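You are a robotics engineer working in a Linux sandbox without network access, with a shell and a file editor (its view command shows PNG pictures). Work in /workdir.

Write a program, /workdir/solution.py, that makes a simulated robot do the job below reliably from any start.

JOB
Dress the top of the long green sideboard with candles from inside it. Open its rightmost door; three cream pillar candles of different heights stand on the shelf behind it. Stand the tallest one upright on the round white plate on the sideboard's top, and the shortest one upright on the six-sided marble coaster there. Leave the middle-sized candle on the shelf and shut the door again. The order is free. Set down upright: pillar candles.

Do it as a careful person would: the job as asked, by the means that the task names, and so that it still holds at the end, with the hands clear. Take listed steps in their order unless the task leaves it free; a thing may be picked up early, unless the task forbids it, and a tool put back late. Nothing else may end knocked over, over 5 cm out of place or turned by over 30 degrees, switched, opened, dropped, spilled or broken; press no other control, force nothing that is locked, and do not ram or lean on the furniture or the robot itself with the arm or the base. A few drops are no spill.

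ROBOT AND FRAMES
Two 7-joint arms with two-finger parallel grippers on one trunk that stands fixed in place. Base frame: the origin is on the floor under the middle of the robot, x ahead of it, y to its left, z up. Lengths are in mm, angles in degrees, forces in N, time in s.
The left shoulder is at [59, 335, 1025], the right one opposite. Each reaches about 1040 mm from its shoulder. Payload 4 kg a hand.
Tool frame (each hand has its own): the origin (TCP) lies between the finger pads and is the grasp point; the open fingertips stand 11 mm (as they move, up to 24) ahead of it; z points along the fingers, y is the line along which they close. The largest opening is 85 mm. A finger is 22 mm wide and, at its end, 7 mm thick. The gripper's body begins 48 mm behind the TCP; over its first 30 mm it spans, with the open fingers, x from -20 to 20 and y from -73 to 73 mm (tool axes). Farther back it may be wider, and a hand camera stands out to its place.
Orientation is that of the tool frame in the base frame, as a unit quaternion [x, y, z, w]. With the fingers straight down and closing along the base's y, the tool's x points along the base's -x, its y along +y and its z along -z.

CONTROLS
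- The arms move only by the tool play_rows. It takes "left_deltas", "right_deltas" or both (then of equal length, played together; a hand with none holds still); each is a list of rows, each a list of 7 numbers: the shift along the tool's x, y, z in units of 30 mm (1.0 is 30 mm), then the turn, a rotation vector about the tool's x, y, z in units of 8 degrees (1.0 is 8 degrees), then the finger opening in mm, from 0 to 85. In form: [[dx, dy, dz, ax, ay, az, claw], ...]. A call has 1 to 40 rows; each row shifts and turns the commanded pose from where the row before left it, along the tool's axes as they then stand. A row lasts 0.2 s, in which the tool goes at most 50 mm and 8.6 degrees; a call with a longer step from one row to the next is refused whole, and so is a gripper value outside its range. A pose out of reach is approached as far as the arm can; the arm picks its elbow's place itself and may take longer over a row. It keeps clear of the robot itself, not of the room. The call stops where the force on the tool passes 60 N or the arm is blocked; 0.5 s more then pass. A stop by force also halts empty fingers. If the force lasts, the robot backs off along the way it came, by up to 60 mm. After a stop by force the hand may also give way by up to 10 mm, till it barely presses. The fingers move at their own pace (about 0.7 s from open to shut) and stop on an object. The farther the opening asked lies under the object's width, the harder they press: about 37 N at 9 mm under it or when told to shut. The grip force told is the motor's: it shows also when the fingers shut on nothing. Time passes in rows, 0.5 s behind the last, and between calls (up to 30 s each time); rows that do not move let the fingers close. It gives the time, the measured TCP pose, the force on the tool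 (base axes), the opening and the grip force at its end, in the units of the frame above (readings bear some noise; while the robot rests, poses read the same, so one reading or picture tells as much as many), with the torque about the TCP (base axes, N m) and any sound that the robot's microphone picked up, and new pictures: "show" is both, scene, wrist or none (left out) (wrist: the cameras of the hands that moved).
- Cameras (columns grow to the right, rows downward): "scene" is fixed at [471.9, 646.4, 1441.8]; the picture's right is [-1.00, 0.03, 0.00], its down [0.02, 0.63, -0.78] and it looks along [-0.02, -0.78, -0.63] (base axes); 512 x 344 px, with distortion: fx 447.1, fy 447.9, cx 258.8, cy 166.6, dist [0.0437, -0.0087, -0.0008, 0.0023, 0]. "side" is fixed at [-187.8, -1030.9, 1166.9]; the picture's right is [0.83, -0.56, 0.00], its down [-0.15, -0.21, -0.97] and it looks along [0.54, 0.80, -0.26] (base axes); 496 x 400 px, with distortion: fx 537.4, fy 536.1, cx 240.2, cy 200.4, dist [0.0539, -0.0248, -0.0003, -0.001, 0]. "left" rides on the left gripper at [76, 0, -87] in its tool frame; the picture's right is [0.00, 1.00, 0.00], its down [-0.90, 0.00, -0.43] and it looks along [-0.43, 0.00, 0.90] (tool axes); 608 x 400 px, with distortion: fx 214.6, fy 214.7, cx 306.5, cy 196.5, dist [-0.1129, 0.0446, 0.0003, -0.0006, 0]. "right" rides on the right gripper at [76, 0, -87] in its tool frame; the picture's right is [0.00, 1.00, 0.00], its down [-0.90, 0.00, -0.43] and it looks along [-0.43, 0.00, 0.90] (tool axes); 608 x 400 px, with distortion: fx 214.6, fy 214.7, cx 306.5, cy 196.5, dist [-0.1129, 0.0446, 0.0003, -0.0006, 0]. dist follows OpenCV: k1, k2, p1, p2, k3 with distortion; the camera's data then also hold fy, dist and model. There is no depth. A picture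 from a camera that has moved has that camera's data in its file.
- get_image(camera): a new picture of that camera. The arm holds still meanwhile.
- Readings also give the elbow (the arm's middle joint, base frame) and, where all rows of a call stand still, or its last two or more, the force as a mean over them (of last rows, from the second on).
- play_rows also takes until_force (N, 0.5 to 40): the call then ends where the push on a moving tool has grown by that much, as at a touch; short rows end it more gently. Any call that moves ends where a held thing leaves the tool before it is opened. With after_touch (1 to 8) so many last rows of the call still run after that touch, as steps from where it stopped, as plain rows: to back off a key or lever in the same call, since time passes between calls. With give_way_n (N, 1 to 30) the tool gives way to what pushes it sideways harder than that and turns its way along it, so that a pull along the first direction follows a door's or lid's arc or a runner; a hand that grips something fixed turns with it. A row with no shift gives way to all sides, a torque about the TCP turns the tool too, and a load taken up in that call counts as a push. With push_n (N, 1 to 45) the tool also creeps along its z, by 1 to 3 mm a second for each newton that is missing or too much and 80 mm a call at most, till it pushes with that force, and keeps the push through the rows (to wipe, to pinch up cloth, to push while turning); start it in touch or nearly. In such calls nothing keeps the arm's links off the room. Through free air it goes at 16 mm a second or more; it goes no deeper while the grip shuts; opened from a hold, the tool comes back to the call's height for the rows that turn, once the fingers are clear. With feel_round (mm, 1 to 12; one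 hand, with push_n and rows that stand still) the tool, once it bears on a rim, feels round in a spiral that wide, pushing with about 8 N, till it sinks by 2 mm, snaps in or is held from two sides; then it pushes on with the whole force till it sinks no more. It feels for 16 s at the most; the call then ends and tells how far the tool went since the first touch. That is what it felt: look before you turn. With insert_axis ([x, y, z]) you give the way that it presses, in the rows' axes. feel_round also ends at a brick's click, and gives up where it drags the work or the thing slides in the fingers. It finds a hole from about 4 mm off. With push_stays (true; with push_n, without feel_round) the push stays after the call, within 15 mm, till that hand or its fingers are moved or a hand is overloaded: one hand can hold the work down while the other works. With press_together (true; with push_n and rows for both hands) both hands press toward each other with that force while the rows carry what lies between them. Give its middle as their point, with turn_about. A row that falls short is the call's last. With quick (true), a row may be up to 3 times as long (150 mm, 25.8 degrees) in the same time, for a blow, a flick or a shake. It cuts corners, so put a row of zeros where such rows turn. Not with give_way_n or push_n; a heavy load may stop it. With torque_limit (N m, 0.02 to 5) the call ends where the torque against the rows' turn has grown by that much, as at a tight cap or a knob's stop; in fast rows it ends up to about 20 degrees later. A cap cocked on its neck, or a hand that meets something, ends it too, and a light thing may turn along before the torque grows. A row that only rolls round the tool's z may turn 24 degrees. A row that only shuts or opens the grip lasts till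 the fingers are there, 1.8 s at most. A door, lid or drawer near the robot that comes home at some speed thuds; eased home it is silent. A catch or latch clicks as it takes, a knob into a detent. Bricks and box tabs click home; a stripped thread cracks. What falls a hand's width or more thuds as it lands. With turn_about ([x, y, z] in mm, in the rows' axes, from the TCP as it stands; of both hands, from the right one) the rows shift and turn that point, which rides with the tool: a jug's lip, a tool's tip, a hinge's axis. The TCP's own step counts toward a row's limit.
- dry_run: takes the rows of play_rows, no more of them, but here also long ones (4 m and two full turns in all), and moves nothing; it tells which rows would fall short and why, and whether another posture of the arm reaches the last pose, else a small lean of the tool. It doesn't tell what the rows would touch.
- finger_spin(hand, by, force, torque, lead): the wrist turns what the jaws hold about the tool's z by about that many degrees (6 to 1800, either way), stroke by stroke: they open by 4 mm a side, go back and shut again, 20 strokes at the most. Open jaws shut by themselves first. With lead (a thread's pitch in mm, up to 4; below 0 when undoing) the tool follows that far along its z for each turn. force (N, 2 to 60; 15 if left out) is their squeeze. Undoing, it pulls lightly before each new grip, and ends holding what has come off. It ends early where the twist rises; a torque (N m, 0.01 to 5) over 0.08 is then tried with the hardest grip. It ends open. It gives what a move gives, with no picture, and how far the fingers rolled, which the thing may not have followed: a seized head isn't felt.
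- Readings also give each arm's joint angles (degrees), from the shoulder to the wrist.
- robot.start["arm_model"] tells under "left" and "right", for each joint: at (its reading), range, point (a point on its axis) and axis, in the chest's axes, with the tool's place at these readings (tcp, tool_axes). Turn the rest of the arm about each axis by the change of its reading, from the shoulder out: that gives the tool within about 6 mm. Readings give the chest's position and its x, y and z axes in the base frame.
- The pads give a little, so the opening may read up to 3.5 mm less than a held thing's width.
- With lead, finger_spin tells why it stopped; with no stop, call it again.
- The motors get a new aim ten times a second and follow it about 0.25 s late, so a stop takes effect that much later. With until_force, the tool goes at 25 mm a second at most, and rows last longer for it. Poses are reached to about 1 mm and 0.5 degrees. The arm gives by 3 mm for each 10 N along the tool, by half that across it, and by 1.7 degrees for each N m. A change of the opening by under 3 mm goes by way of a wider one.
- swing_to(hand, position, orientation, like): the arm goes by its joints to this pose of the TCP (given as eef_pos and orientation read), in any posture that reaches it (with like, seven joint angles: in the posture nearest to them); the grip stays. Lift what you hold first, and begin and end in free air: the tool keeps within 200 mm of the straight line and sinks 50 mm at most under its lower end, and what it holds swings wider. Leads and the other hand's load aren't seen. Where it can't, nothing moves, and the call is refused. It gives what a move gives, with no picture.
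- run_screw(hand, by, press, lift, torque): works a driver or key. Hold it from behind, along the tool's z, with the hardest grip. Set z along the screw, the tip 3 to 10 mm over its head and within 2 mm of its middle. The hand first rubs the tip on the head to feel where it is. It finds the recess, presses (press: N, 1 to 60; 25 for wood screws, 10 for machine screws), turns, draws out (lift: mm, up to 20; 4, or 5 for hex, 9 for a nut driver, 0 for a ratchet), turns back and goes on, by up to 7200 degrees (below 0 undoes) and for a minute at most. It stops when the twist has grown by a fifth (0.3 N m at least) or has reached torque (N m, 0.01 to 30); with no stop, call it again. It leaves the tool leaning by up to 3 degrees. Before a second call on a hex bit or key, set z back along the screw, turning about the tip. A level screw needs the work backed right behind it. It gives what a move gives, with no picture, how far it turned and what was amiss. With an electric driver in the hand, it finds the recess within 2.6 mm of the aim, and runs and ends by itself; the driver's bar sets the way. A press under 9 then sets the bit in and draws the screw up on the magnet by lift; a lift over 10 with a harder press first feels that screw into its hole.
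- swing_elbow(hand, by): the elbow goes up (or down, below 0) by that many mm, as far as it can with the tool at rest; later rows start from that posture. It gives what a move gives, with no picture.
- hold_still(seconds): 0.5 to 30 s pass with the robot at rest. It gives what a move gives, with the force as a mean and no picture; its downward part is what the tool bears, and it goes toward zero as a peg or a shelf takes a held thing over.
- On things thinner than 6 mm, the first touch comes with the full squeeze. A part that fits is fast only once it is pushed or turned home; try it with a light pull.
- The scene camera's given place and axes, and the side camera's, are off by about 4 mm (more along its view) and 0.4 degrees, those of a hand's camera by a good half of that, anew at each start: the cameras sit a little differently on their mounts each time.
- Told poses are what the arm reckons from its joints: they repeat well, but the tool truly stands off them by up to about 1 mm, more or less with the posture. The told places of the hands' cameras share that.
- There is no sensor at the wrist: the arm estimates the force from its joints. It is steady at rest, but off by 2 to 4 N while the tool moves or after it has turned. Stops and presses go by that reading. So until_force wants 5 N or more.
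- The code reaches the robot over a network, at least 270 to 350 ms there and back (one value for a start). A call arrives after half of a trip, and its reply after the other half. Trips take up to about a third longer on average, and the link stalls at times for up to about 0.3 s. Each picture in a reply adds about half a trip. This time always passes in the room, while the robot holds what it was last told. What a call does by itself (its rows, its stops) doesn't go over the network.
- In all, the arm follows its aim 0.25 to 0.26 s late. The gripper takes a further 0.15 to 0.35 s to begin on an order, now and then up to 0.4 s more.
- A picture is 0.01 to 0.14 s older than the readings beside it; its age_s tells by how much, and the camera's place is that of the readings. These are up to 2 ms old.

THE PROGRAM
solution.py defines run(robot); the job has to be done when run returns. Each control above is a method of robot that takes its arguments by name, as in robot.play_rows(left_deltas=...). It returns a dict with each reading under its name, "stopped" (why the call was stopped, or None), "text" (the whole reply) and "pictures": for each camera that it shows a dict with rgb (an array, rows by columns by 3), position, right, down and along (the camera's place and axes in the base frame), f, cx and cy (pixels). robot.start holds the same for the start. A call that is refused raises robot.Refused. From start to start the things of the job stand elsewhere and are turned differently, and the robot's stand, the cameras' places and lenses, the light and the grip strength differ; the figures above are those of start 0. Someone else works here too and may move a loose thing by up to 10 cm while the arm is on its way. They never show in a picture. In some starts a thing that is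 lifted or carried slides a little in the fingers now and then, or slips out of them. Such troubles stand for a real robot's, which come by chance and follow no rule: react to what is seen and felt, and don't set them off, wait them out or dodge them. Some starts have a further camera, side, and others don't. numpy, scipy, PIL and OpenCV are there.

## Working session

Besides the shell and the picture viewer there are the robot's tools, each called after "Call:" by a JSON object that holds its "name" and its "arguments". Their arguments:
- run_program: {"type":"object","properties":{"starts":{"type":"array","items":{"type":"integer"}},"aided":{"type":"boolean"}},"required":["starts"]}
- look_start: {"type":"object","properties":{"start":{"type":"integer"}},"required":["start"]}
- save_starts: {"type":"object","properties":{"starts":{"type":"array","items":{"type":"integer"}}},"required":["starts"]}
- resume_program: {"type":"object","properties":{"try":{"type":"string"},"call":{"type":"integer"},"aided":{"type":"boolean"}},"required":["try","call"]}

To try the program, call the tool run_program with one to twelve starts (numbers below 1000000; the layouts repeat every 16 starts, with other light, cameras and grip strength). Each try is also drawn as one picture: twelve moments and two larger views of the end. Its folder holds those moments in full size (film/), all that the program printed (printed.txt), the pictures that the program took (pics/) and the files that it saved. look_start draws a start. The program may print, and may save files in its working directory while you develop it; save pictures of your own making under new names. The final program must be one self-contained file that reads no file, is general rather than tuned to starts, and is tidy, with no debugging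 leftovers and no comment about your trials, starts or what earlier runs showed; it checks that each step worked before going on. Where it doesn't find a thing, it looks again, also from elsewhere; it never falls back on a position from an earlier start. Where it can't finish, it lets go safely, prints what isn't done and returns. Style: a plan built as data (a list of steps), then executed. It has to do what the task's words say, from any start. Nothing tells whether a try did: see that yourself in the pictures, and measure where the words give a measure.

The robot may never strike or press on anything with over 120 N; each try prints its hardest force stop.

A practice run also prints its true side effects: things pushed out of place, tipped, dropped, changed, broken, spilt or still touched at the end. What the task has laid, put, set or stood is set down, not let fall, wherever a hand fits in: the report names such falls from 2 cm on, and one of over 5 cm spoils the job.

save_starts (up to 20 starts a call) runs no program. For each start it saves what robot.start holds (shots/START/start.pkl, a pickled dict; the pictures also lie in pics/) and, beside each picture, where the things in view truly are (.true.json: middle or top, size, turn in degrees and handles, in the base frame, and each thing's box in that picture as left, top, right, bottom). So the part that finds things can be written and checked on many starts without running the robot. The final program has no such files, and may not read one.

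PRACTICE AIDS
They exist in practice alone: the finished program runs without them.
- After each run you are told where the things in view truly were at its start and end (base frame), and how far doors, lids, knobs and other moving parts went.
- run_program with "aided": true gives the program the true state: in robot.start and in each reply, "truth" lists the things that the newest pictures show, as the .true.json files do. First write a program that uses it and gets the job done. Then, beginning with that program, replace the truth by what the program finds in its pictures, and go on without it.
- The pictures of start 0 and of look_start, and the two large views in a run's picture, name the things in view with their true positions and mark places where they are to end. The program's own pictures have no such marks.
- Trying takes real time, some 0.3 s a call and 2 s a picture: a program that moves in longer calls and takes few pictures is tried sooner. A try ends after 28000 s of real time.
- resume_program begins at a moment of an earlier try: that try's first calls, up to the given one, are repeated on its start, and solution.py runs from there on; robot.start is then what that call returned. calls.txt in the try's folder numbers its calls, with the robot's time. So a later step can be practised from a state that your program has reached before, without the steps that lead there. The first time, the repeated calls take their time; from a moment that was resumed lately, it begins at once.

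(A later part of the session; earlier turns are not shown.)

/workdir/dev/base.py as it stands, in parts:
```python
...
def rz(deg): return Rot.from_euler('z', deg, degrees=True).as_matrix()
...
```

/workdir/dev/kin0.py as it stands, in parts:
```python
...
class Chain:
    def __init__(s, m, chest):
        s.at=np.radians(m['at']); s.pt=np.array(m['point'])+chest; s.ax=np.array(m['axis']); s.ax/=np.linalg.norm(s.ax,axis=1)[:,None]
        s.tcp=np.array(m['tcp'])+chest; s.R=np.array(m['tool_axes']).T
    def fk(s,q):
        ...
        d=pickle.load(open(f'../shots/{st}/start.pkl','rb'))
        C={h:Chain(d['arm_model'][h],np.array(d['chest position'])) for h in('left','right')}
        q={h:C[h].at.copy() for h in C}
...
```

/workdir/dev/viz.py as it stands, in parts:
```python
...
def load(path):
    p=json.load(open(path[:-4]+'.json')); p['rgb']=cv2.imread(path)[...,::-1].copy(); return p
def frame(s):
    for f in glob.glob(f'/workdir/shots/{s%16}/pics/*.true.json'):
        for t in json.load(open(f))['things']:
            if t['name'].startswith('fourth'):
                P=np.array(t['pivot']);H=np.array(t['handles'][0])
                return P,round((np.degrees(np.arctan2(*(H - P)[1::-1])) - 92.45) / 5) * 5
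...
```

View /workdir/pics/z.png

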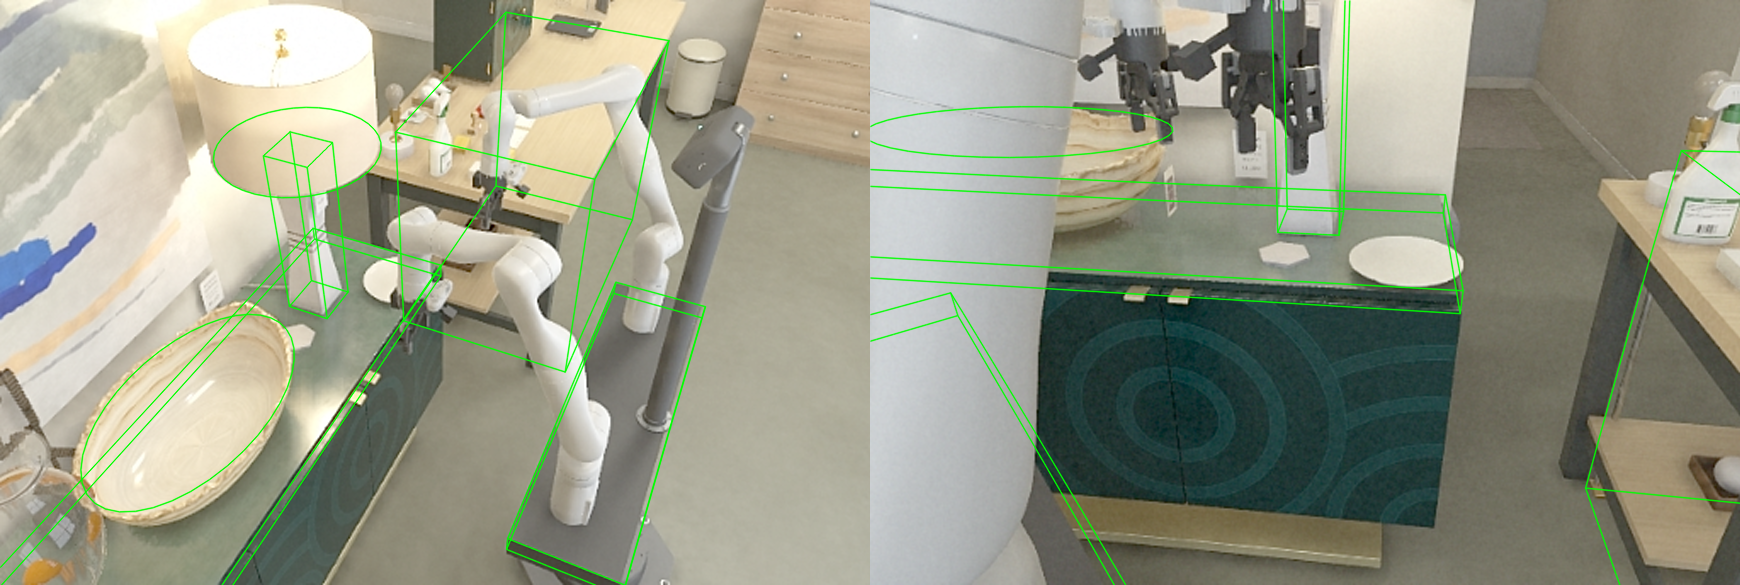

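```bash
cd /workdir/dev && cat > p1_geo.py <<'EOF'
"""Dress the green sideboard with two of the pillar candles that stand inside it.

Lengths are in mm and angles in degrees. All planning is done in the sideboard's own frame, which
is found from pictures: its origin lies on the floor under the hinge of the rightmost door, u points
into the sideboard, v to the left along its front and z up.
"""
from dataclasses import dataclass, replace

import cv2
import numpy as np
from scipy import ndimage, optimize
from scipy.spatial.transform import Rotation

HANDS = ("left", "right")
UP = np.array([0.0, 0.0, 1.0])

# The furniture's measures.
TOP_Z, TOP_FRONT, TOP_BACK = 760.0, 11.0, 460.0
SHELF_Z, SHELF_FRONT = 475.0, 85.0
DOOR_FACE, DOOR_WIDTH, DOOR_FOOT_Z, DOOR_TOP_Z = -5.0, 495.0, 232.0, 738.0
TAB_V, TAB_WIDTH, TAB_SPACING, TAB_LIP, TAB_LIP_Z = 467.0, 35.0, 77.0, -25.0, 729.0
CANDLE_RADIUS = 35.0
OPEN_GAP, TAB_GAP, CANDLE_SQUEEZE = 85.0, 62.0, 50.0

# Room kept free, as boxes (low corner, high corner) and upright cylinders (u, v, radius, foot, top).
CARCASS = [
    ((TOP_FRONT, -5, 716), (TOP_BACK, 2100, TOP_Z)),                    # top and its rail
    ((12, -5, 0), (TOP_BACK, 15, TOP_Z)),                               # right wall
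    ((0, 0, 620), (95, 42, 680)),                                       # upper hinge
    ((SHELF_FRONT, 0, 0), (TOP_BACK, 2100, SHELF_Z)),                   # shelf
    ((DOOR_FACE, DOOR_WIDTH, 0), (16, 2100, DOOR_TOP_Z)),               # other doors
    ((TAB_LIP, 526, 726), (TOP_FRONT, 562, 742)),                       # next door's tab
    ((TOP_BACK - 15, -100, 0), (900, 2100, 2400)),                      # back and wall
    ((-320, -1600, 0), (700, -340, 1120)),                              # side table and its load
]
ORNAMENTS = [
    ((208, 216, TOP_Z), (336, 342, 1270)),                              # lamp
    ((190, 535, TOP_Z), (265, 600, 975)),                               # bowl's end with its tag
    ((110, 575, TOP_Z), (370, 700, 975)),
    ((50, 660, TOP_Z), (TOP_BACK, 1150, 975)),                          # bowl
    ((50, 1100, TOP_Z), (TOP_BACK, 2100, 1600)),                        # what stands beyond it
]
LAMPSHADE = (272, 279, 215, 1255, 1560)
DOOR = [((DOOR_FACE, 0, DOOR_FOOT_Z), (15, DOOR_WIDTH, DOOR_TOP_Z)),
        ((TAB_LIP, 449, 726), (10, 485, 742))]

# The robot's own trunk, in the base frame.
TRUNK_BOXES = [((-92, -465, 695), (172, 465, 740)), ((-110, -110, 1520), (110, 110, 1800))]
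TRUNK_POSTS = [(0, 0, 80, 0, 700), (-39, 0, 35, 740, 1800),
               (60, 330, 52, 740, 1040), (60, -330, 52, 740, 1040)]

# The hand as balls in the tool frame: x, y, z, radius, and how much of a jaw's travel each shares.
FINGER_BALLS = np.array([(x, side * y, z, r, side * share) for side in (-1, 1) for x in (-8, 8)
                         for y, z, r, share in ((46.5, 9, 4, 1), (46.5, -6, 4, 1), (52, -24, 7, 1),
                                                (67, -40, 8, 0.9))])
HAND_BALLS = np.array([(0, 60, -62, 18, 0.3), (0, -60, -62, 18, -0.3), (0, 55, -88, 18, 0),
                       (0, -55, -88, 18, 0), (0, 22, -68, 22, 0), (0, -22, -68, 22, 0),
                       (83, 10, -98, 22, 0), (83, -10, -98, 22, 0), (-40, 0, -102, 26, 0),
                       (60, 28, -153, 25, 0), (60, -28, -153, 25, 0), (60, 0, -153, 25, 0),
                       (0, 0, -112, 41, 0), (0, 0, -148, 41, 0), (0, 0, -184, 40, 0),
                       (0, 0, -220, 41, 0), (0, 0, -262, 48, 0), (0, 0, -309, 60, 0)])
UPPER_ARM = [(0.4, 56), (0.55, 56), (0.7, 56), (0.85, 62), (1.0, 72)]   # share of the link, radius
FOREARM = [(0.2, 60), (0.4, 52), (0.6, 50), (0.8, 54)]
CAMERA_AT = np.array([76.0, 0.0, -87.0])


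class Failure(Exception):
    """A step could not be done."""


# ---------------------------------------------------------------- geometry

def vectors(*parts):
    """Stack numbers or arrays, broadcast against each other, along a new last axis."""
    return np.stack(np.broadcast_arrays(*parts), -1).astype(float)


def length(v):
    return np.sqrt(np.einsum("...i,...i->...", v, v))


def direction(heading, pitch=0.0):
    """The unit vector with this heading, pitched down by this much."""
    h, p = np.radians(heading), np.radians(pitch)
    return vectors(np.cos(h) * np.cos(p), np.sin(h) * np.cos(p), -np.sin(p))


def about_z(angle):
    return np.stack([direction(angle), direction(angle + 90.0), direction(angle, -90.0)], -1)


def tool_axes(heading, pitch, roll=0.0):
    """Tool axes whose fingers point that way; with no roll the camera rides on top."""
    heading, pitch, roll = np.broadcast_arrays(heading, pitch, roll)
    level = np.stack([direction(heading, pitch - 90.0), direction(heading - 90.0),
                      direction(heading, pitch)], -1)
    return level @ about_z(roll)


def turned(axes, v):
    return (axes @ np.asarray(v, float)[..., None])[..., 0]


def turn_between(a, b):
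    """The rotation vector (radians, outer frame) that takes axes a to axes b."""
    return Rotation.from_matrix(b @ np.swapaxes(a, -1, -2)).as_rotvec()


@dataclass(frozen=True)
class Site:
    """Where the sideboard stands in the base frame."""
    x: float = 0.0
    y: float = 0.0
    yaw: float = 0.0

    @property
    def axes(self):
        return about_z(self.yaw)

    def to_base(self, points):
        return points @ self.axes.T + (self.x, self.y, 0.0)

    def from_base(self, points):
        return (np.asarray(points, float) - (self.x, self.y, 0.0)) @ self.axes


@dataclass(frozen=True)
class Candle:
    """An upright candle: the middle of its foot, and its height."""
    u: float
    v: float
    z: float
    height: float

    @property
    def foot(self):
        return np.array([self.u, self.v, self.z])

    @property
    def post(self):
        return self.u, self.v, CANDLE_RADIUS, self.z, self.z + self.height


def box_distance(points, boxes):
    """Distance from each point to the nearest box; below 0 inside one."""
    parts, nearest = np.moveaxis(points, -1, 0).astype(np.float32), np.float32(1e4)
    for low, high in boxes:
        out = [np.maximum(a - part, part - b) for part, a, b in zip(parts, low, high)]
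        outside = np.sqrt(sum(np.maximum(o, 0) ** 2 for o in out))
        nearest = np.minimum(nearest, outside + np.minimum(np.maximum.reduce(out), 0))
    return nearest


def post_distance(points, posts):
    """Distance from each point to the nearest upright cylinder; below 0 inside one."""
    (x, y, z), nearest = np.moveaxis(points, -1, 0), np.full(points.shape[:-1], 1e4)
    for u, v, radius, foot, top in posts:
        side, end = np.sqrt((x - u) ** 2 + (y - v) ** 2) - radius, np.maximum(foot - z, z - top)
        outside = np.sqrt(np.maximum(side, 0) ** 2 + np.maximum(end, 0) ** 2)
        nearest = np.minimum(nearest, outside + np.minimum(np.maximum(side, end), 0))
    return nearest


def ball_distance(points, balls):
    """Distance from each point to the nearest ball (rows of x, y, z, radius)."""
    flat, middles = points.reshape(-1, 3).astype(np.float32), balls[:, :3].astype(np.float32)
    squares = (flat ** 2).sum(1)[:, None] - 2 * flat @ middles.T + (middles ** 2).sum(1)
    gaps = np.sqrt(np.maximum(squares, 0)) - balls[:, 3].astype(np.float32)
    return gaps.min(1).reshape(points.shape[:-1])


@dataclass(frozen=True)
class Room:
    """All that an arm has to keep clear of. A door angle of None leaves the door out."""
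    site: Site
    door: object = 0.0
    posts: tuple = ()
    balls: object = None

    def trunk_distance(self, points):
        points = self.site.to_base(points)
        return np.minimum(box_distance(points, TRUNK_BOXES), post_distance(points, TRUNK_POSTS))

    def distance(self, points):
        nearest = np.minimum(box_distance(points, CARCASS + ORNAMENTS), self.trunk_distance(points))
        nearest = np.minimum(nearest, post_distance(points, (LAMPSHADE, *self.posts)))
        if self.door is not None:
            nearest = np.minimum(nearest, box_distance(points @ about_z(self.door), DOOR))
        if self.balls is not None:
            nearest = np.minimum(nearest, ball_distance(points, self.balls))
        return nearest


class Arm:
    """One arm's kinematics in the sideboard's frame, for many postures at once."""

    def __init__(self, start, hand, site):
        model = start["arm_model"][hand]
        axes = site.axes.T @ np.array(start["chest axes"]).T
        chest = site.from_base(start["chest position"])
        self.hand = hand
        self.home = np.array(model["at"], float)
        self.low, self.high = np.array(model["range"], float).T
        self.points = np.array(model["point"]) @ axes.T + chest
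        spins = np.array(model["axis"]) @ axes.T
        self.spins = spins / length(spins)[:, None]
        self.skews = np.cross(np.eye(3), self.spins[:, None])
        self.tcp = axes @ model["tcp"] + chest
        self.tool = Rotation.from_matrix(axes @ np.array(model["tool_axes"]).T).as_matrix()
        self.shoulder = self.points[1]
        self.wrist_back = length(self.tcp - self.points[5])
        self.span = length(self.points[3] - self.shoulder) + length(self.points[5] - self.points[3])

    def pose(self, q):
        """TCP, tool axes, joint places and Jacobian (metres, radians) of each posture."""
        angles = np.radians(q - self.home)[..., None, None]
        own = np.eye(3) + np.sin(angles) * self.skews + (1 - np.cos(angles)) * (self.skews @ self.skews)
        axes, places, spins = np.eye(3), [np.broadcast_to(self.points[0], (len(q), 3))], []
        for i, link in enumerate(np.diff(np.vstack([self.points, self.tcp]), axis=0)):
            axes = axes @ own[:, i]
            spins.append(axes @ self.spins[i])
            places.append(places[-1] + axes @ link)
        tcp, joints, spins = places[-1], np.stack(places[:-1], 1), np.stack(spins, 1)
        jacobian = np.concatenate([np.cross(spins, tcp[:, None] - joints) / 1000, spins], 2)
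        return tcp, axes @ self.tool, joints, jacobian.transpose(0, 2, 1)

    def approach(self, q, tcp, axes, rounds, damping=1e-5):
        """Move each posture to its pose by the least joint travel, as the arm itself does."""
        for _ in range(rounds):
            at, now, _, jacobian = self.pose(q)
            miss = np.hstack([(tcp - at) / 1000, turn_between(now, axes)])[..., None]
            back = jacobian.transpose(0, 2, 1)
            step = np.degrees(back @ np.linalg.solve(jacobian @ back + damping * np.eye(6), miss))[..., 0]
            q = q + step * np.minimum(1, 45 / (np.abs(step).max(1, keepdims=True) + 1e-9))
        return q

    def may_reach(self, tcp, axes):
        return length(tcp - self.wrist_back * axes[..., 2] - self.shoulder) < self.span

    def balls(self, pose, gap):
        """Middles (posture, ball, 3) and radii of the balls that cover fingers, hand and arm."""
        tcp, axes, joints, _ = pose
        local, radii = hand_balls(gap)
        links = [(joints[:, a] + share * (joints[:, b] - joints[:, a]), radius)
                 for a, b, parts in ((1, 3, UPPER_ARM), (3, 5, FOREARM)) for share, radius in parts]
        middles = np.concatenate([tcp[:, None] + local @ axes.transpose(0, 2, 1),
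                                  np.stack([middle for middle, _ in links], 1)], 1)
        return middles, np.r_[radii, [radius for _, radius in links]]

    def volume(self, postures, gap=OPEN_GAP, grow=0.0):
        """The room that these postures take up, as rows of x, y, z, radius."""
        middles, radii = self.balls(self.pose(np.atleast_2d(postures)), gap)
        radii = np.broadcast_to(radii + grow, middles.shape[:2])
        balls = np.concatenate([middles, radii[..., None]], 2).reshape(-1, 4)
        return balls[np.unique(np.round(balls / 25), axis=0, return_index=True)[1]]

    def margin(self, q, room, gap=OPEN_GAP, pose=None):
        """How safe each posture is, in mm or their like: the least of its clearances."""
        pose = pose or self.pose(q)
        middles, radii = self.balls(pose, gap)
        clear = (room.distance(middles) - radii).min(1)
        inside = np.minimum(q - self.low, self.high - q).min(1)
        return np.minimum(clear, 2.0 * (inside - 2.0))


def hand_balls(gap):
    balls = np.vstack([FINGER_BALLS, HAND_BALLS])
    local = balls[:, :3].copy()
    local[:, 1] -= balls[:, 4] * (OPEN_GAP - gap) / 2
    local[:, 2] += np.abs(balls[:, 4]) * (OPEN_GAP - gap) * 0.18
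    return local, balls[:, 3]

EOF
cat > p2_plan.py <<'EOF'

# ---------------------------------------------------------------- planning

AMPLE = 22.0    # a margin beyond this makes a route no better
LEAST = 1.5     # a route with less margin is given up


class Routes:
    """A batch of candidate tool paths for one arm, each with the postures it leads through.

    Every entry of `data` has one row per route. Routes branch over options, grow by straight legs
    and are dropped as soon as they come too near to anything.
    """

    def __init__(self, arm, **data):
        self.arm = arm
        self.data = {"margin": np.array([AMPLE]), "cost": np.zeros(1),
                     **{name: np.asarray(value, float)[None] for name, value in data.items()}}

    def __len__(self):
        return len(self.data["margin"])

    def __getitem__(self, name):
        return self.data[name]

    def __setitem__(self, name, value):
        self.data[name] = value

    def keep(self, which):
        self.data = {name: value[which] for name, value in self.data.items()}
        return self

    def branch(self, **options):
        for name, values in options.items():
            count = len(self)
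            self.keep(np.repeat(np.arange(count), len(values)))
            self[name] = np.tile(np.asarray(values, float), count)
        return self

    def worth(self):
        return self["margin"] - self["cost"]

    def prune(self, count, *kinds):
        """Keep the best routes, taking in turn from each kind so that all kinds stay alive."""
        self.keep(np.argsort(-self.worth(), kind="stable"))
        if kinds and len(self):
            kind = np.unique(np.column_stack([self[name] for name in kinds]), axis=0, return_inverse=True)[1]
            seen, rank = {}, []
            for k in kind.ravel():
                seen[k] = seen.get(k, -1) + 1
                rank.append(seen[k])
            self.keep(np.argsort(rank, kind="stable"))
        return self.keep(slice(count))

    def limit(self, margin):
        self["margin"] = np.minimum(self["margin"], margin)
        return self.keep(self["margin"] >= LEAST)

    def begin(self, tcp, axes, room, gap, seeds, rng):
        """Find postures for each route's first pose, from random seeds."""
        self["tcp"], self["axes"] = tcp, axes
        self.keep(self.arm.may_reach(tcp, axes))
        local, radii = hand_balls(gap)
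        self.limit((room.distance(self["tcp"][:, None] + local @ self["axes"].transpose(0, 2, 1))
                    - radii).min(1))
        if len(self):
            self.branch(seed=np.arange(seeds))
            q = rng.uniform((-90, 15, -100, 40, -170, -90, -170), (90, 90, 100, 120, 170, 90, 170), (len(self), 7))
            q = self.arm.approach(q, self["tcp"], self["axes"], 12, 2e-3)
            q = self.arm.approach(q, self["tcp"], self["axes"], 4)
            self["q"] = (q + 180) % 360 - 180
            self.judge(room, gap)
        return self

    def judge(self, room, gap):
        """Weigh the present postures: clearance, joint limits, singularity and the held candle."""
        pose = self.arm.pose(self["q"])
        tcp, axes, _, jacobian = pose
        agility = np.sqrt(np.abs(np.linalg.eigvalsh(jacobian @ jacobian.transpose(0, 2, 1))[:, 0]))
        margin = np.minimum(self.arm.margin(self["q"], room, gap, pose), 600 * (agility - 0.012))
        if "load" in self.data:
            held = tcp[:, None] + self["load"][..., None] * UP
            margin = np.minimum(margin, room.distance(held).min(1) - CANDLE_RADIUS)
        missed = (length(tcp - self["tcp"]) > 2) | (length(turn_between(axes, self["axes"])) > 0.02)
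        return self.limit(np.where(missed, -1, margin))

    def go(self, name, tcp, axes, room, gap):
        """Add a straight leg to these poses, and note them under the name."""
        if not len(self):
            return self
        tcp = np.broadcast_to(tcp, (len(self), 3))
        axes = np.broadcast_to(axes, (len(self), 3, 3))
        self[name], self[name + " axes"] = tcp, axes
        steps = max(length(tcp - self["tcp"]).max() / 25, length(turn_between(self["axes"], axes)).max() / 0.1)
        for left in range(int(steps) + 1, 0, -1):
            turn = turn_between(self["axes"], self[name + " axes"]) / left
            self["tcp"] = self["tcp"] + (self[name] - self["tcp"]) / left
            self["axes"] = Rotation.from_rotvec(turn).as_matrix() @ self["axes"]
            self["q"] = self.arm.approach(self["q"], self["tcp"], self["axes"], 2)
            self[f"posture {len(self.data)}"] = self["q"]
            if not len(self.judge(room, gap)):
                break
        return self

    def ranked(self):
        """The routes one by one as plain dicts, best first."""
        for i in np.argsort(-self.worth()):
            route = {name: value[i] for name, value in self.data.items()}
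            postures = [value for name, value in route.items() if name.startswith("posture")]
            yield {**route, "hand": self.arm.hand, "worth": route["margin"] - route["cost"],
                   "postures": np.array(postures + [route["q"]])}


def best_first(batches):
    return sorted((route for routes in batches for route in routes.ranked()), key=lambda r: -r["worth"])


def joint_travel(a, b):
    """A measure of the work of swinging between postures; the big joints count most."""
    return np.abs(a - b) @ (1.0, 1.0, 0.8, 0.8, 0.4, 0.5, 0.25)


def swing_margin(arm, a, b, room, gap):
    """The least margin on the straight joint paths from postures a to postures b, and ahead."""
    a, b = np.broadcast_arrays(np.atleast_2d(a), np.atleast_2d(b))
    steps = int(np.clip(joint_travel(a, b).max() / 4, 4, 70))
    shares = np.linspace(0, 1, steps + 1)
    least, alive = np.full(len(a), np.inf), np.arange(len(a))
    ends = [arm.margin(end, room, gap)[:, None] for end in (a, b)]
    travel = joint_travel(a, b)[:, None]
    for offset in (2, 0, 1, 3):
        part = shares[offset::4]
        q = a[alive, None] + part[:, None] * (b - a)[alive, None]
        margin = arm.margin(q.reshape(-1, 7), room, gap).reshape(len(alive), len(part))
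        wanted = np.minimum(np.minimum(ends[0][alive] - 2 + part * travel[alive] * 0.7,
                                       ends[1][alive] - 2 + (1 - part) * travel[alive] * 0.7), AMPLE)
        least[alive] = np.minimum(least[alive], (margin - wanted).min(1))
        alive = alive[least[alive] >= 0]
        if not len(alive):
            break
    return least


def find_swing(arm, start, goal, room, gap, rng):
    """Postures that lead clear of everything from start to goal, or None."""
    if swing_margin(arm, start, goal, room, gap)[0] >= 0:
        return [goal]
    paths = [[[start]], [[goal]]]
    for spread in (15, 25, 40, 40, 60):
        vias = start + rng.uniform(-0.1, 1.1, (240, 1)) * (goal - start) + rng.normal(0, spread, (240, 7))
        vias = vias[arm.margin(vias, room, gap) > AMPLE][:90]
        if not len(vias):
            continue
        reached = []
        for tree in paths:
            costs = np.array([joint_travel(path[-1], vias) + 0.3 * path_travel(path) for path in tree])
            nearest = [tree[i] for i in costs.argmin(0)]
            clear = swing_margin(arm, np.array([path[-1] for path in nearest]), vias, room, gap) >= 0
            reached.append({i: nearest[i] + [vias[i]] for i in np.flatnonzero(clear)})
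            tree.extend(reached[-1].values())
        joined = [reached[0][i] + reached[1][i][-2::-1] for i in reached[0] if i in reached[1]]
        if joined:
            return min(joined, key=path_travel)[1:]
    return None


def path_travel(path):
    return sum(joint_travel(a, b) for a, b in zip(path, path[1:]))


def split_swing(arm, a, b):
    """Cut a swing into hops in which the tool keeps near its straight line, as swing_to demands."""
    shares = np.linspace(0, 1, 13)[:, None]
    tcp = arm.pose(a + shares * (b - a))[0]
    strays = length(tcp - (tcp[0] + shares * (tcp[-1] - tcp[0]))).max()
    if strays < 130 and tcp[:, 2].min() > min(tcp[0, 2], tcp[-1, 2]) - 30 and np.abs(b - a).max() < 150:
        return [b]
    return split_swing(arm, a, (a + b) / 2) + split_swing(arm, (a + b) / 2, b)


def tab_pose(angle, pitch, roll, back=0.0):
    """The pose that holds the door's tab by its two sides, or stands back from it along the fingers."""
    fingers = direction(0.0, pitch)
    corner = 21 * fingers + 11 * direction(0.0, pitch - 90.0)
    hold = vectors(DOOR_FACE - 4.5 - np.maximum(corner[..., 0], 11), TAB_V, TAB_LIP_Z + 10)
    return turned(about_z(angle), hold - back * fingers), tool_axes(angle, pitch, roll)


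def widest_door(room):
    """The widest angle to which the door swings clear of the robot's trunk."""
    edge = vectors(np.array([TAB_LIP, DOOR_FACE, 15, 15]), np.array([485, DOOR_WIDTH, DOOR_WIDTH, DOOR_WIDTH]),
                   np.array([730, 730, 730, 400]))
    angles = np.arange(0.0, 91.0)
    clear = room.trunk_distance(edge @ about_z(angles).transpose(0, 2, 1)).min(1) > 15
    return angles[np.cumprod(clear).sum() - 1]


def door_routes(arm, now, room, first, last, rng):
    """Ways to take the tab at one door angle and lead it to another."""
    routes = Routes(arm).branch(pitch=(66, 74, 82, 90), roll=(0, 180))
    routes.begin(*tab_pose(first, routes["pitch"], routes["roll"], 75), replace(room, door=first), TAB_GAP, 40, rng)
    if not len(routes):
        return routes
    routes["start"] = routes["q"]
    routes["cost"] = joint_travel(routes["q"], now) / 60
    routes.prune(120, "pitch", "roll")
    free = replace(room, door=None)
    routes.go("hold", *tab_pose(first, routes["pitch"], routes["roll"]), free, TAB_GAP)
    for angle in np.linspace(first, last, int(abs(last - first) / 6) + 2)[1:]:
        routes.go("lead", *tab_pose(angle, routes["pitch"], routes["roll"]), free, TAB_GAP)
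    return routes.go("leave", *tab_pose(last, routes["pitch"], routes["roll"], 75), free, TAB_GAP)


STAND_OFF, LIFT, CARRY_Z, OUTSIDE_U = 125.0, 14.0, TOP_Z + 45.0, -62.0


def grasp_options(routes, candle):
    """Branch over the side grips of a candle; `rise` is the TCP's height over its foot."""
    inside = candle.z < TOP_Z - 50
    routes.branch(heading=np.arange(-50, 51, 10) if inside else np.arange(-75, 76, 15),
                  pitch=(8, 15, 22, 29, 36), roll=(0,), under=(28, 42, 60))
    routes["rise"] = candle.height - routes["under"]
    sine, cosine = np.sin(np.radians(routes["pitch"])), np.cos(np.radians(routes["pitch"]))
    palm_to_rim = (48 - CANDLE_RADIUS * cosine - routes["under"] * sine)
    palm_to_side = 48 * cosine - 20 * sine - CANDLE_RADIUS
    routes["cost"] = np.abs(routes["pitch"] - 18) / 8 + np.abs(routes["under"] - 42) / 14
    return routes.keep((routes["rise"] >= 0.5 * candle.height) & (np.maximum(palm_to_rim, palm_to_side) >= 4))


def grip_axes(routes, heading="heading"):
    return tool_axes(routes[heading], routes["pitch"], routes["roll"])


def grasp_routes(arm, now, room, candle, rng):
    """Ways to come from free air to a grip round a candle, planned backward from the grip."""
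    routes = grasp_options(Routes(arm), candle)
    routes.begin(candle.foot + routes["rise"][:, None] * UP, grip_axes(routes), room, OPEN_GAP, 20, rng)
    if not len(routes):
        return routes
    routes["grip"], routes["grip q"] = routes["tcp"], routes["q"]
    routes["cost"] = routes["cost"] + joint_travel(routes["q"], now) / 100
    routes.prune(260, "heading", "pitch")
    routes.go("stand off", routes["grip"] - STAND_OFF * direction(routes["heading"]), grip_axes(routes), room, OPEN_GAP)
    if not len(routes):
        return routes
    if candle.z < TOP_Z - 50:
        routes.branch(aside=(-70, 0, 70))
        entry = vectors(OUTSIDE_U, routes["stand off"][:, 1] + routes["aside"], routes["grip"][:, 2] + 20)
        routes["cost"] = routes["cost"] + np.abs(routes["aside"]) / 200
        routes.go("entry", entry, grip_axes(routes), room, OPEN_GAP)
    else:
        routes.go("entry", routes["stand off"] + 40 * UP, grip_axes(routes), room, OPEN_GAP)
    routes["start"] = routes["q"]
    routes.prune(90, "heading", "pitch")
    if len(routes):
        routes["q"], routes["tcp"], routes["axes"] = routes["grip q"], routes["grip"], grip_axes(routes)
    return routes


def take_load(routes, height):
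    """From here on the routes carry the candle, as three balls along its axis."""
    routes["load"] = np.linspace(CANDLE_RADIUS + 25, max(height - 22, CANDLE_RADIUS + 25), 3) - routes["rise"][:, None]


def add_way_out(routes, room):
    """Lift the held candle, draw it out of the cupboard and raise it over the top's edge."""
    gap = 2 * CANDLE_RADIUS
    routes.go("lifted", routes["tcp"] + LIFT * UP, grip_axes(routes), room, gap)
    routes.branch(back=(40, 100))
    routes.go("drawn", routes["tcp"] - routes["back"][:, None] * direction(routes["heading"]), grip_axes(routes), room, gap)
    routes.prune(100, "heading", "pitch").branch(shift=(-130, -60, 0, 60, 130), swerve=(-25, 0, 25))
    routes["out heading"] = routes["heading"] + routes["swerve"]
    routes["cost"] = routes["cost"] + np.abs(routes["shift"]) / 150 + np.abs(routes["swerve"]) / 50
    routes.go("outside", vectors(OUTSIDE_U, routes["tcp"][:, 1] + routes["shift"], routes["tcp"][:, 2]),
              grip_axes(routes, "out heading"), room, gap)
    routes.prune(200, "out heading", "shift", "pitch")
    routes.go("raised", vectors(OUTSIDE_U, routes["tcp"][:, 1], CARRY_Z + routes["rise"]),
              grip_axes(routes, "out heading"), room, gap)
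    return routes.prune(50, "out heading", "pitch")


def add_way_down(routes, room, spot):
    """Carry the raised candle over a spot, set it down there and draw the open hand back."""
    gap = 2 * CANDLE_RADIUS
    routes.branch(**{"last heading": np.arange(-60, 61, 15), "lead in": (0, 110)})
    if not len(routes):
        return routes
    heading = np.degrees(np.arctan2(-routes["axes"][:, 0, 1], routes["axes"][:, 1, 1]))
    heading = (heading + 90) % 180 - 90
    routes["cost"] = routes["cost"] + np.abs(routes["last heading"] - heading) / 60 + routes["lead in"] / 200

    def over(z):
        return vectors(spot[0], spot[1], z + routes["rise"])

    routes.keep(routes.arm.may_reach(over(spot[2]), grip_axes(routes, "last heading")))
    routes.go("before", over(CARRY_Z) - routes["lead in"][:, None] * direction(routes["last heading"]),
              grip_axes(routes, "last heading"), room, gap)
    routes.go("over", over(CARRY_Z), grip_axes(routes, "last heading"), room, gap)
    routes.go("down", over(spot[2]), grip_axes(routes, "last heading"), room, gap)
    routes.data.pop("load")
    return routes.go("away", routes["tcp"] - STAND_OFF * direction(routes["last heading"]) + 20 * UP,
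                     grip_axes(routes, "last heading"), room, OPEN_GAP)


def fetch_routes(arm, now, room, candle, spot, rng):
    """Ways for one arm to fetch a candle from the shelf or the top and stand it on a spot."""
    routes = grasp_routes(arm, now, room, candle, rng)
    if not len(routes):
        return routes
    take_load(routes, candle.height)
    if candle.z < TOP_Z - 50:
        add_way_out(routes, room)
    else:
        routes.go("raised", vectors(candle.u, candle.v, CARRY_Z + routes["rise"]), grip_axes(routes), room, OPEN_GAP)
    return add_way_down(routes, room, spot)


def view_routes(arm, now, room, sights, ranges, elevations, headings, rng, blockers=None):
    """Postures from which the hand's camera has all the sights in the open part of its picture."""
    sights = np.atleast_2d(sights)
    count = 700
    routes = Routes(arm).branch(distance=rng.uniform(*ranges, count))
    heading, elevation = rng.uniform(*headings, count), rng.uniform(*elevations, count)
    eye = sights.mean(0) - routes["distance"][:, None] * direction(heading, elevation)
    roll = rng.choice([0.0, 180.0], count) + rng.normal(0, 25, count)
    axes = tool_axes(heading, elevation, roll) @ Rotation.from_euler("y", 13, degrees=True).as_matrix()
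    routes["eye"], routes["tcp"], routes["axes"] = eye, eye - turned(axes, CAMERA_AT), axes
    seen = (sights - eye[:, None]) @ axes
    tilt = np.degrees(np.arctan2(-seen[..., 0], seen[..., 2]))
    framed = (tilt > -10) & (tilt < 32) & (np.abs(seen[..., 1]) < seen[..., 2])
    lines = eye[:, None, None] + np.linspace(0.05, 0.85, 17)[:, None] * (sights - eye[:, None])[:, :, None]
    hidden = (replace(room, posts=(), balls=blockers).distance(lines) < 4).any(2)
    routes["cost"] = 12 * (hidden | ~framed).mean(1) * len(sights) ** 0.5 + routes["distance"] / 100
    routes.keep(arm.may_reach(routes["tcp"], axes)).prune(160)
    routes.begin(routes["tcp"], routes["axes"], room, OPEN_GAP, 5, rng)
    if len(routes):
        routes["start"] = routes["q"]
        routes["cost"] = routes["cost"] + joint_travel(routes["q"], now) / 80
    return routes.prune(25)

EOF
cat > layouts.py <<'EOF'
import json,glob,re,pickle,numpy as np
from viz import frame
from base import rz
def layout(s):
    P,y=frame(s); th={}
    for f in glob.glob(f'/workdir/shots/{s%16}/pics/*.true.json'):
        for t in json.load(open(f))['things']: th[t['name']]=rz(-y)@(np.array(t['centre'])-P)
    return P,y,th['side plate'],th['marble coaster']
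C={0:((211,135),(192,424)),1:((210,113),(211,426)),2:((217,113),(186,446)),3:((175,111),(195,427)),10:((186,113),(206,414)),
4:((156,180),(178,372)),5:((184,107),(209,375)),6:((177,133),(165,436)),7:((153,100),(190,382)),8:((175,83),(161,404)),11:((154,182),(188,465)),12:((156,81),(185,371)),
9:((200,110),(190,420)),13:((200,110),(190,420)),14:((200,110),(190,420)),15:((200,110),(190,420))}
EOF
cat > t_plan.py <<'EOF'
import sys,time
exec(open('p1_geo.py').read()+open('p2_plan.py').read())
from layouts import *
np.set_printoptions(precision=0,suppress=True,linewidth=200)
for s in map(int,sys.argv[1:]):
    st=pickle.load(open(f'../shots/{s}/start.pkl','rb')); P,y,pl,co=layout(s); site=Site(P[0],P[1],y)
    arms={h:Arm(st,h,site) for h in HANDS}; rng=np.random.default_rng(0)
    room=Room(site); w=widest_door(room); t=time.time()
    for ang in np.arange(w,50,-5):
        r=best_first(door_routes(arms[h],arms[h].home,room,0,ang,rng) for h in HANDS)
        if r and r[0]['margin']>6: break
    print(s,'widest',w,'door',ang,[(k,np.round(r[0][k]) if k!='hand' else r[0][k]) for k in('hand','margin','pitch','roll','start')] if r else None,'%.1fs'%(time.time()-t))
    tall=Candle(*C[s][0],475,140);short=Candle(*C[s][1],475,75);mid=Candle(187,280,475,100)
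    for c,o,spot in((tall,short,pl),(short,tall,co)):
        room=Room(site,ang,(o.post,mid.post,(*pl[:2],100,760,780)))
        for h in HANDS:
            t=time.time(); r=best_first([fetch_routes(arms[h],arms[h].home,room,c,np.r_[spot[:2],768],rng)])
            print('   ',c.height,h,' '.join(f"{k}={r[0][k]:.0f}" for k in('margin','heading','pitch','roll','under','shift','swerve','last heading'))+str(r[0]['grip q']) if r else None,'%.1fs'%(time.time()-t))
EOF
export OMP_NUM_THREADS=1 OPENBLAS_NUM_THREADS=1; (python3 t_plan.py 0 2 9 13 > /tmp/a.txt 2>&1 &  python3 t_plan.py 4 6 8 11 > /tmp/b.txt 2>&1; wait); cat /tmp/a.txt /tmp/b.txt | sed 's/np.float64//g; s/\. / /g; s/  */ /g'
```

```text
0 widest 73.0 door 68.0 [('hand', 'left'), ('margin', (6.0)), ('pitch', (66.0)), ('roll', (180.0)), ('start', array([ -2., 46., -36., 104., 76., 34., 95.]))] 0.7s
 140 left None 0.0s
 140 right margin=13 heading=-20 pitch=15 roll=0 under=60 shift=0 swerve=0 last heading=-15[ 22 112 -16 28 -49 -56 40.] 1.9s
 75 left margin=22 heading=10 pitch=22 roll=0 under=28 shift=0 swerve=0 last heading=15[ 24 107 -7 40 -47 -46 30.] 1.7s
 75 right None 0.0s
2 widest 73.0 door 68.0 [('hand', 'left'), ('margin', (6.0)), ('pitch', (66.0)), ('roll', (180.0)), ('start', array([-13., 48., -44., 107., 82., 37., 96.]))] 0.7s
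 140 left None 0.0s
 140 right margin=10 heading=-10 pitch=15 roll=0 under=60 shift=60 swerve=0 last heading=-15[ 28 108 9 37 -55 -45 23.] 1.5s
 75 left margin=19 heading=20 pitch=22 roll=0 under=28 shift=0 swerve=0 last heading=30[ 22 107 -4 42 -56 -50 31.] 1.6s
 75 right None 0.0s
9 widest 77.0 door 72.0 [('hand', 'left'), ('margin', (6.0)), ('pitch', (66.0)), ('roll', (0.0)), ('start', array([ 17., 76., -52., 35., 51., 58., 0.]))] 0.6s
 140 left None 0.0s
 140 right margin=13 heading=-30 pitch=15 roll=0 under=60 shift=0 swerve=0 last heading=-30[ 20 108 29 46 55 60 -145.] 1.5s
 75 left None 0.0s
 75 right margin=18 heading=20 pitch=22 roll=0 under=28 shift=0 swerve=0 last heading=15[ 24 113 41 30 -104 -28 36.] 1.1s
13 widest 73.0 door 68.0 [('hand', 'left'), ('margin', (6.0)), ('pitch', (66.0)), ('roll', (180.0)), ('start', array([ -2., 46., -36., 104., 76., 34., 95.]))] 0.5s
 140 left None 0.0s
 140 right margin=13 heading=-20 pitch=15 roll=0 under=60 shift=60 swerve=0 last heading=-15[ 27 108 6 39 -63 -51 28.] 1.3s
 75 left margin=19 heading=10 pitch=22 roll=0 under=28 shift=0 swerve=0 last heading=0[ 21 108 -19 40 -39 -50 36.] 1.3s
 75 right None 0.0s
4 widest 90.0 door 55.0 [('hand', 'left'), ('margin', (6.0)), ('pitch', (74.0)), ('roll', (180.0)), ('start', array([-12., 74., -92., 126., 82., 97., 22.]))] 3.2s
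 140 left margin=6 heading=-20 pitch=15 roll=0 under=60 shift=60 swerve=0 last heading=-15[ 31 104 -14 58 -56 -75 23.] 0.5s
 140 right margin=9 heading=-20 pitch=8 roll=0 under=42 shift=60 swerve=0 last heading=-15[ 35 107 -13 51 -8 -62 15.] 1.2s
 75 left margin=7 heading=0 pitch=22 roll=0 under=28 shift=0 swerve=0 last heading=0[ 27 101 -10 78 -72 -77 5.] 1.0s
 75 right margin=7 heading=0 pitch=22 roll=0 under=28 shift=0 swerve=0 last heading=0[ 41 107 -20 49 2 -42 20.] 1.2s
6 widest 90.0 door 90.0 [('hand', 'right'), ('margin', (6.0)), ('pitch', (66.0)), ('roll', (180.0)), ('start', array([ 25., 63., -60., 87., 83., 52., 115.]))] 0.5s
 140 left margin=13 heading=-30 pitch=15 roll=0 under=60 shift=-60 swerve=0 last heading=-30[ 21 111 -28 36 147 61 -140.] 1.2s
 140 right margin=13 heading=-20 pitch=15 roll=0 under=60 shift=0 swerve=0 last heading=-15[ 31 116 -5 15 -11 -27 13.] 1.2s
 75 left margin=10 heading=20 pitch=22 roll=0 under=28 shift=-60 swerve=-25 last heading=-15[ 48 107 36 58 32 52 -143.] 0.9s
 75 right margin=10 heading=20 pitch=22 roll=0 under=28 shift=0 swerve=0 last heading=-15[ 37 112 -20 27 58 -28 -22.] 0.7s
8 widest 90.0 door 90.0 [('hand', 'right'), ('margin', (6.0)), ('pitch', (66.0)), ('roll', (180.0)), ('start', array([ 25., 63., -60., 87., 83., 52., 115.]))] 0.4s
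 140 left margin=13 heading=-40 pitch=15 roll=0 under=60 shift=0 swerve=0 last heading=-45[ 26 111 -2 30 -46 -44 29.] 0.8s
 140 right None 0.0s
 75 left margin=22 heading=10 pitch=22 roll=0 under=28 shift=0 swerve=0 last heading=15[ 47 104 27 63 55 49 -155.] 1.0s
 75 right margin=22 heading=10 pitch=22 roll=0 under=28 shift=0 swerve=0 last heading=15[ 36 110 -24 36 32 -29 4.] 1.2s
11 widest 90.0 door 90.0 [('hand', 'right'), ('margin', (6.0)), ('pitch', (66.0)), ('roll', (180.0)), ('start', array([ 25., 63., -60., 87., 83., 52., 115.]))] 0.3s
 140 left margin=10 heading=-20 pitch=8 roll=0 under=42 shift=0 swerve=0 last heading=-15[ 30 111 -13 38 126 72 -147.] 0.4s
 140 right margin=13 heading=-10 pitch=15 roll=0 under=60 shift=0 swerve=0 last heading=-15[ 23 111 -26 36 21 -37 13.] 0.9s
 75 left margin=22 heading=30 pitch=22 roll=0 under=28 shift=0 swerve=0 last heading=15[ 30 105 10 49 60 70 -150.] 1.0s
 75 right None 0.0s
```

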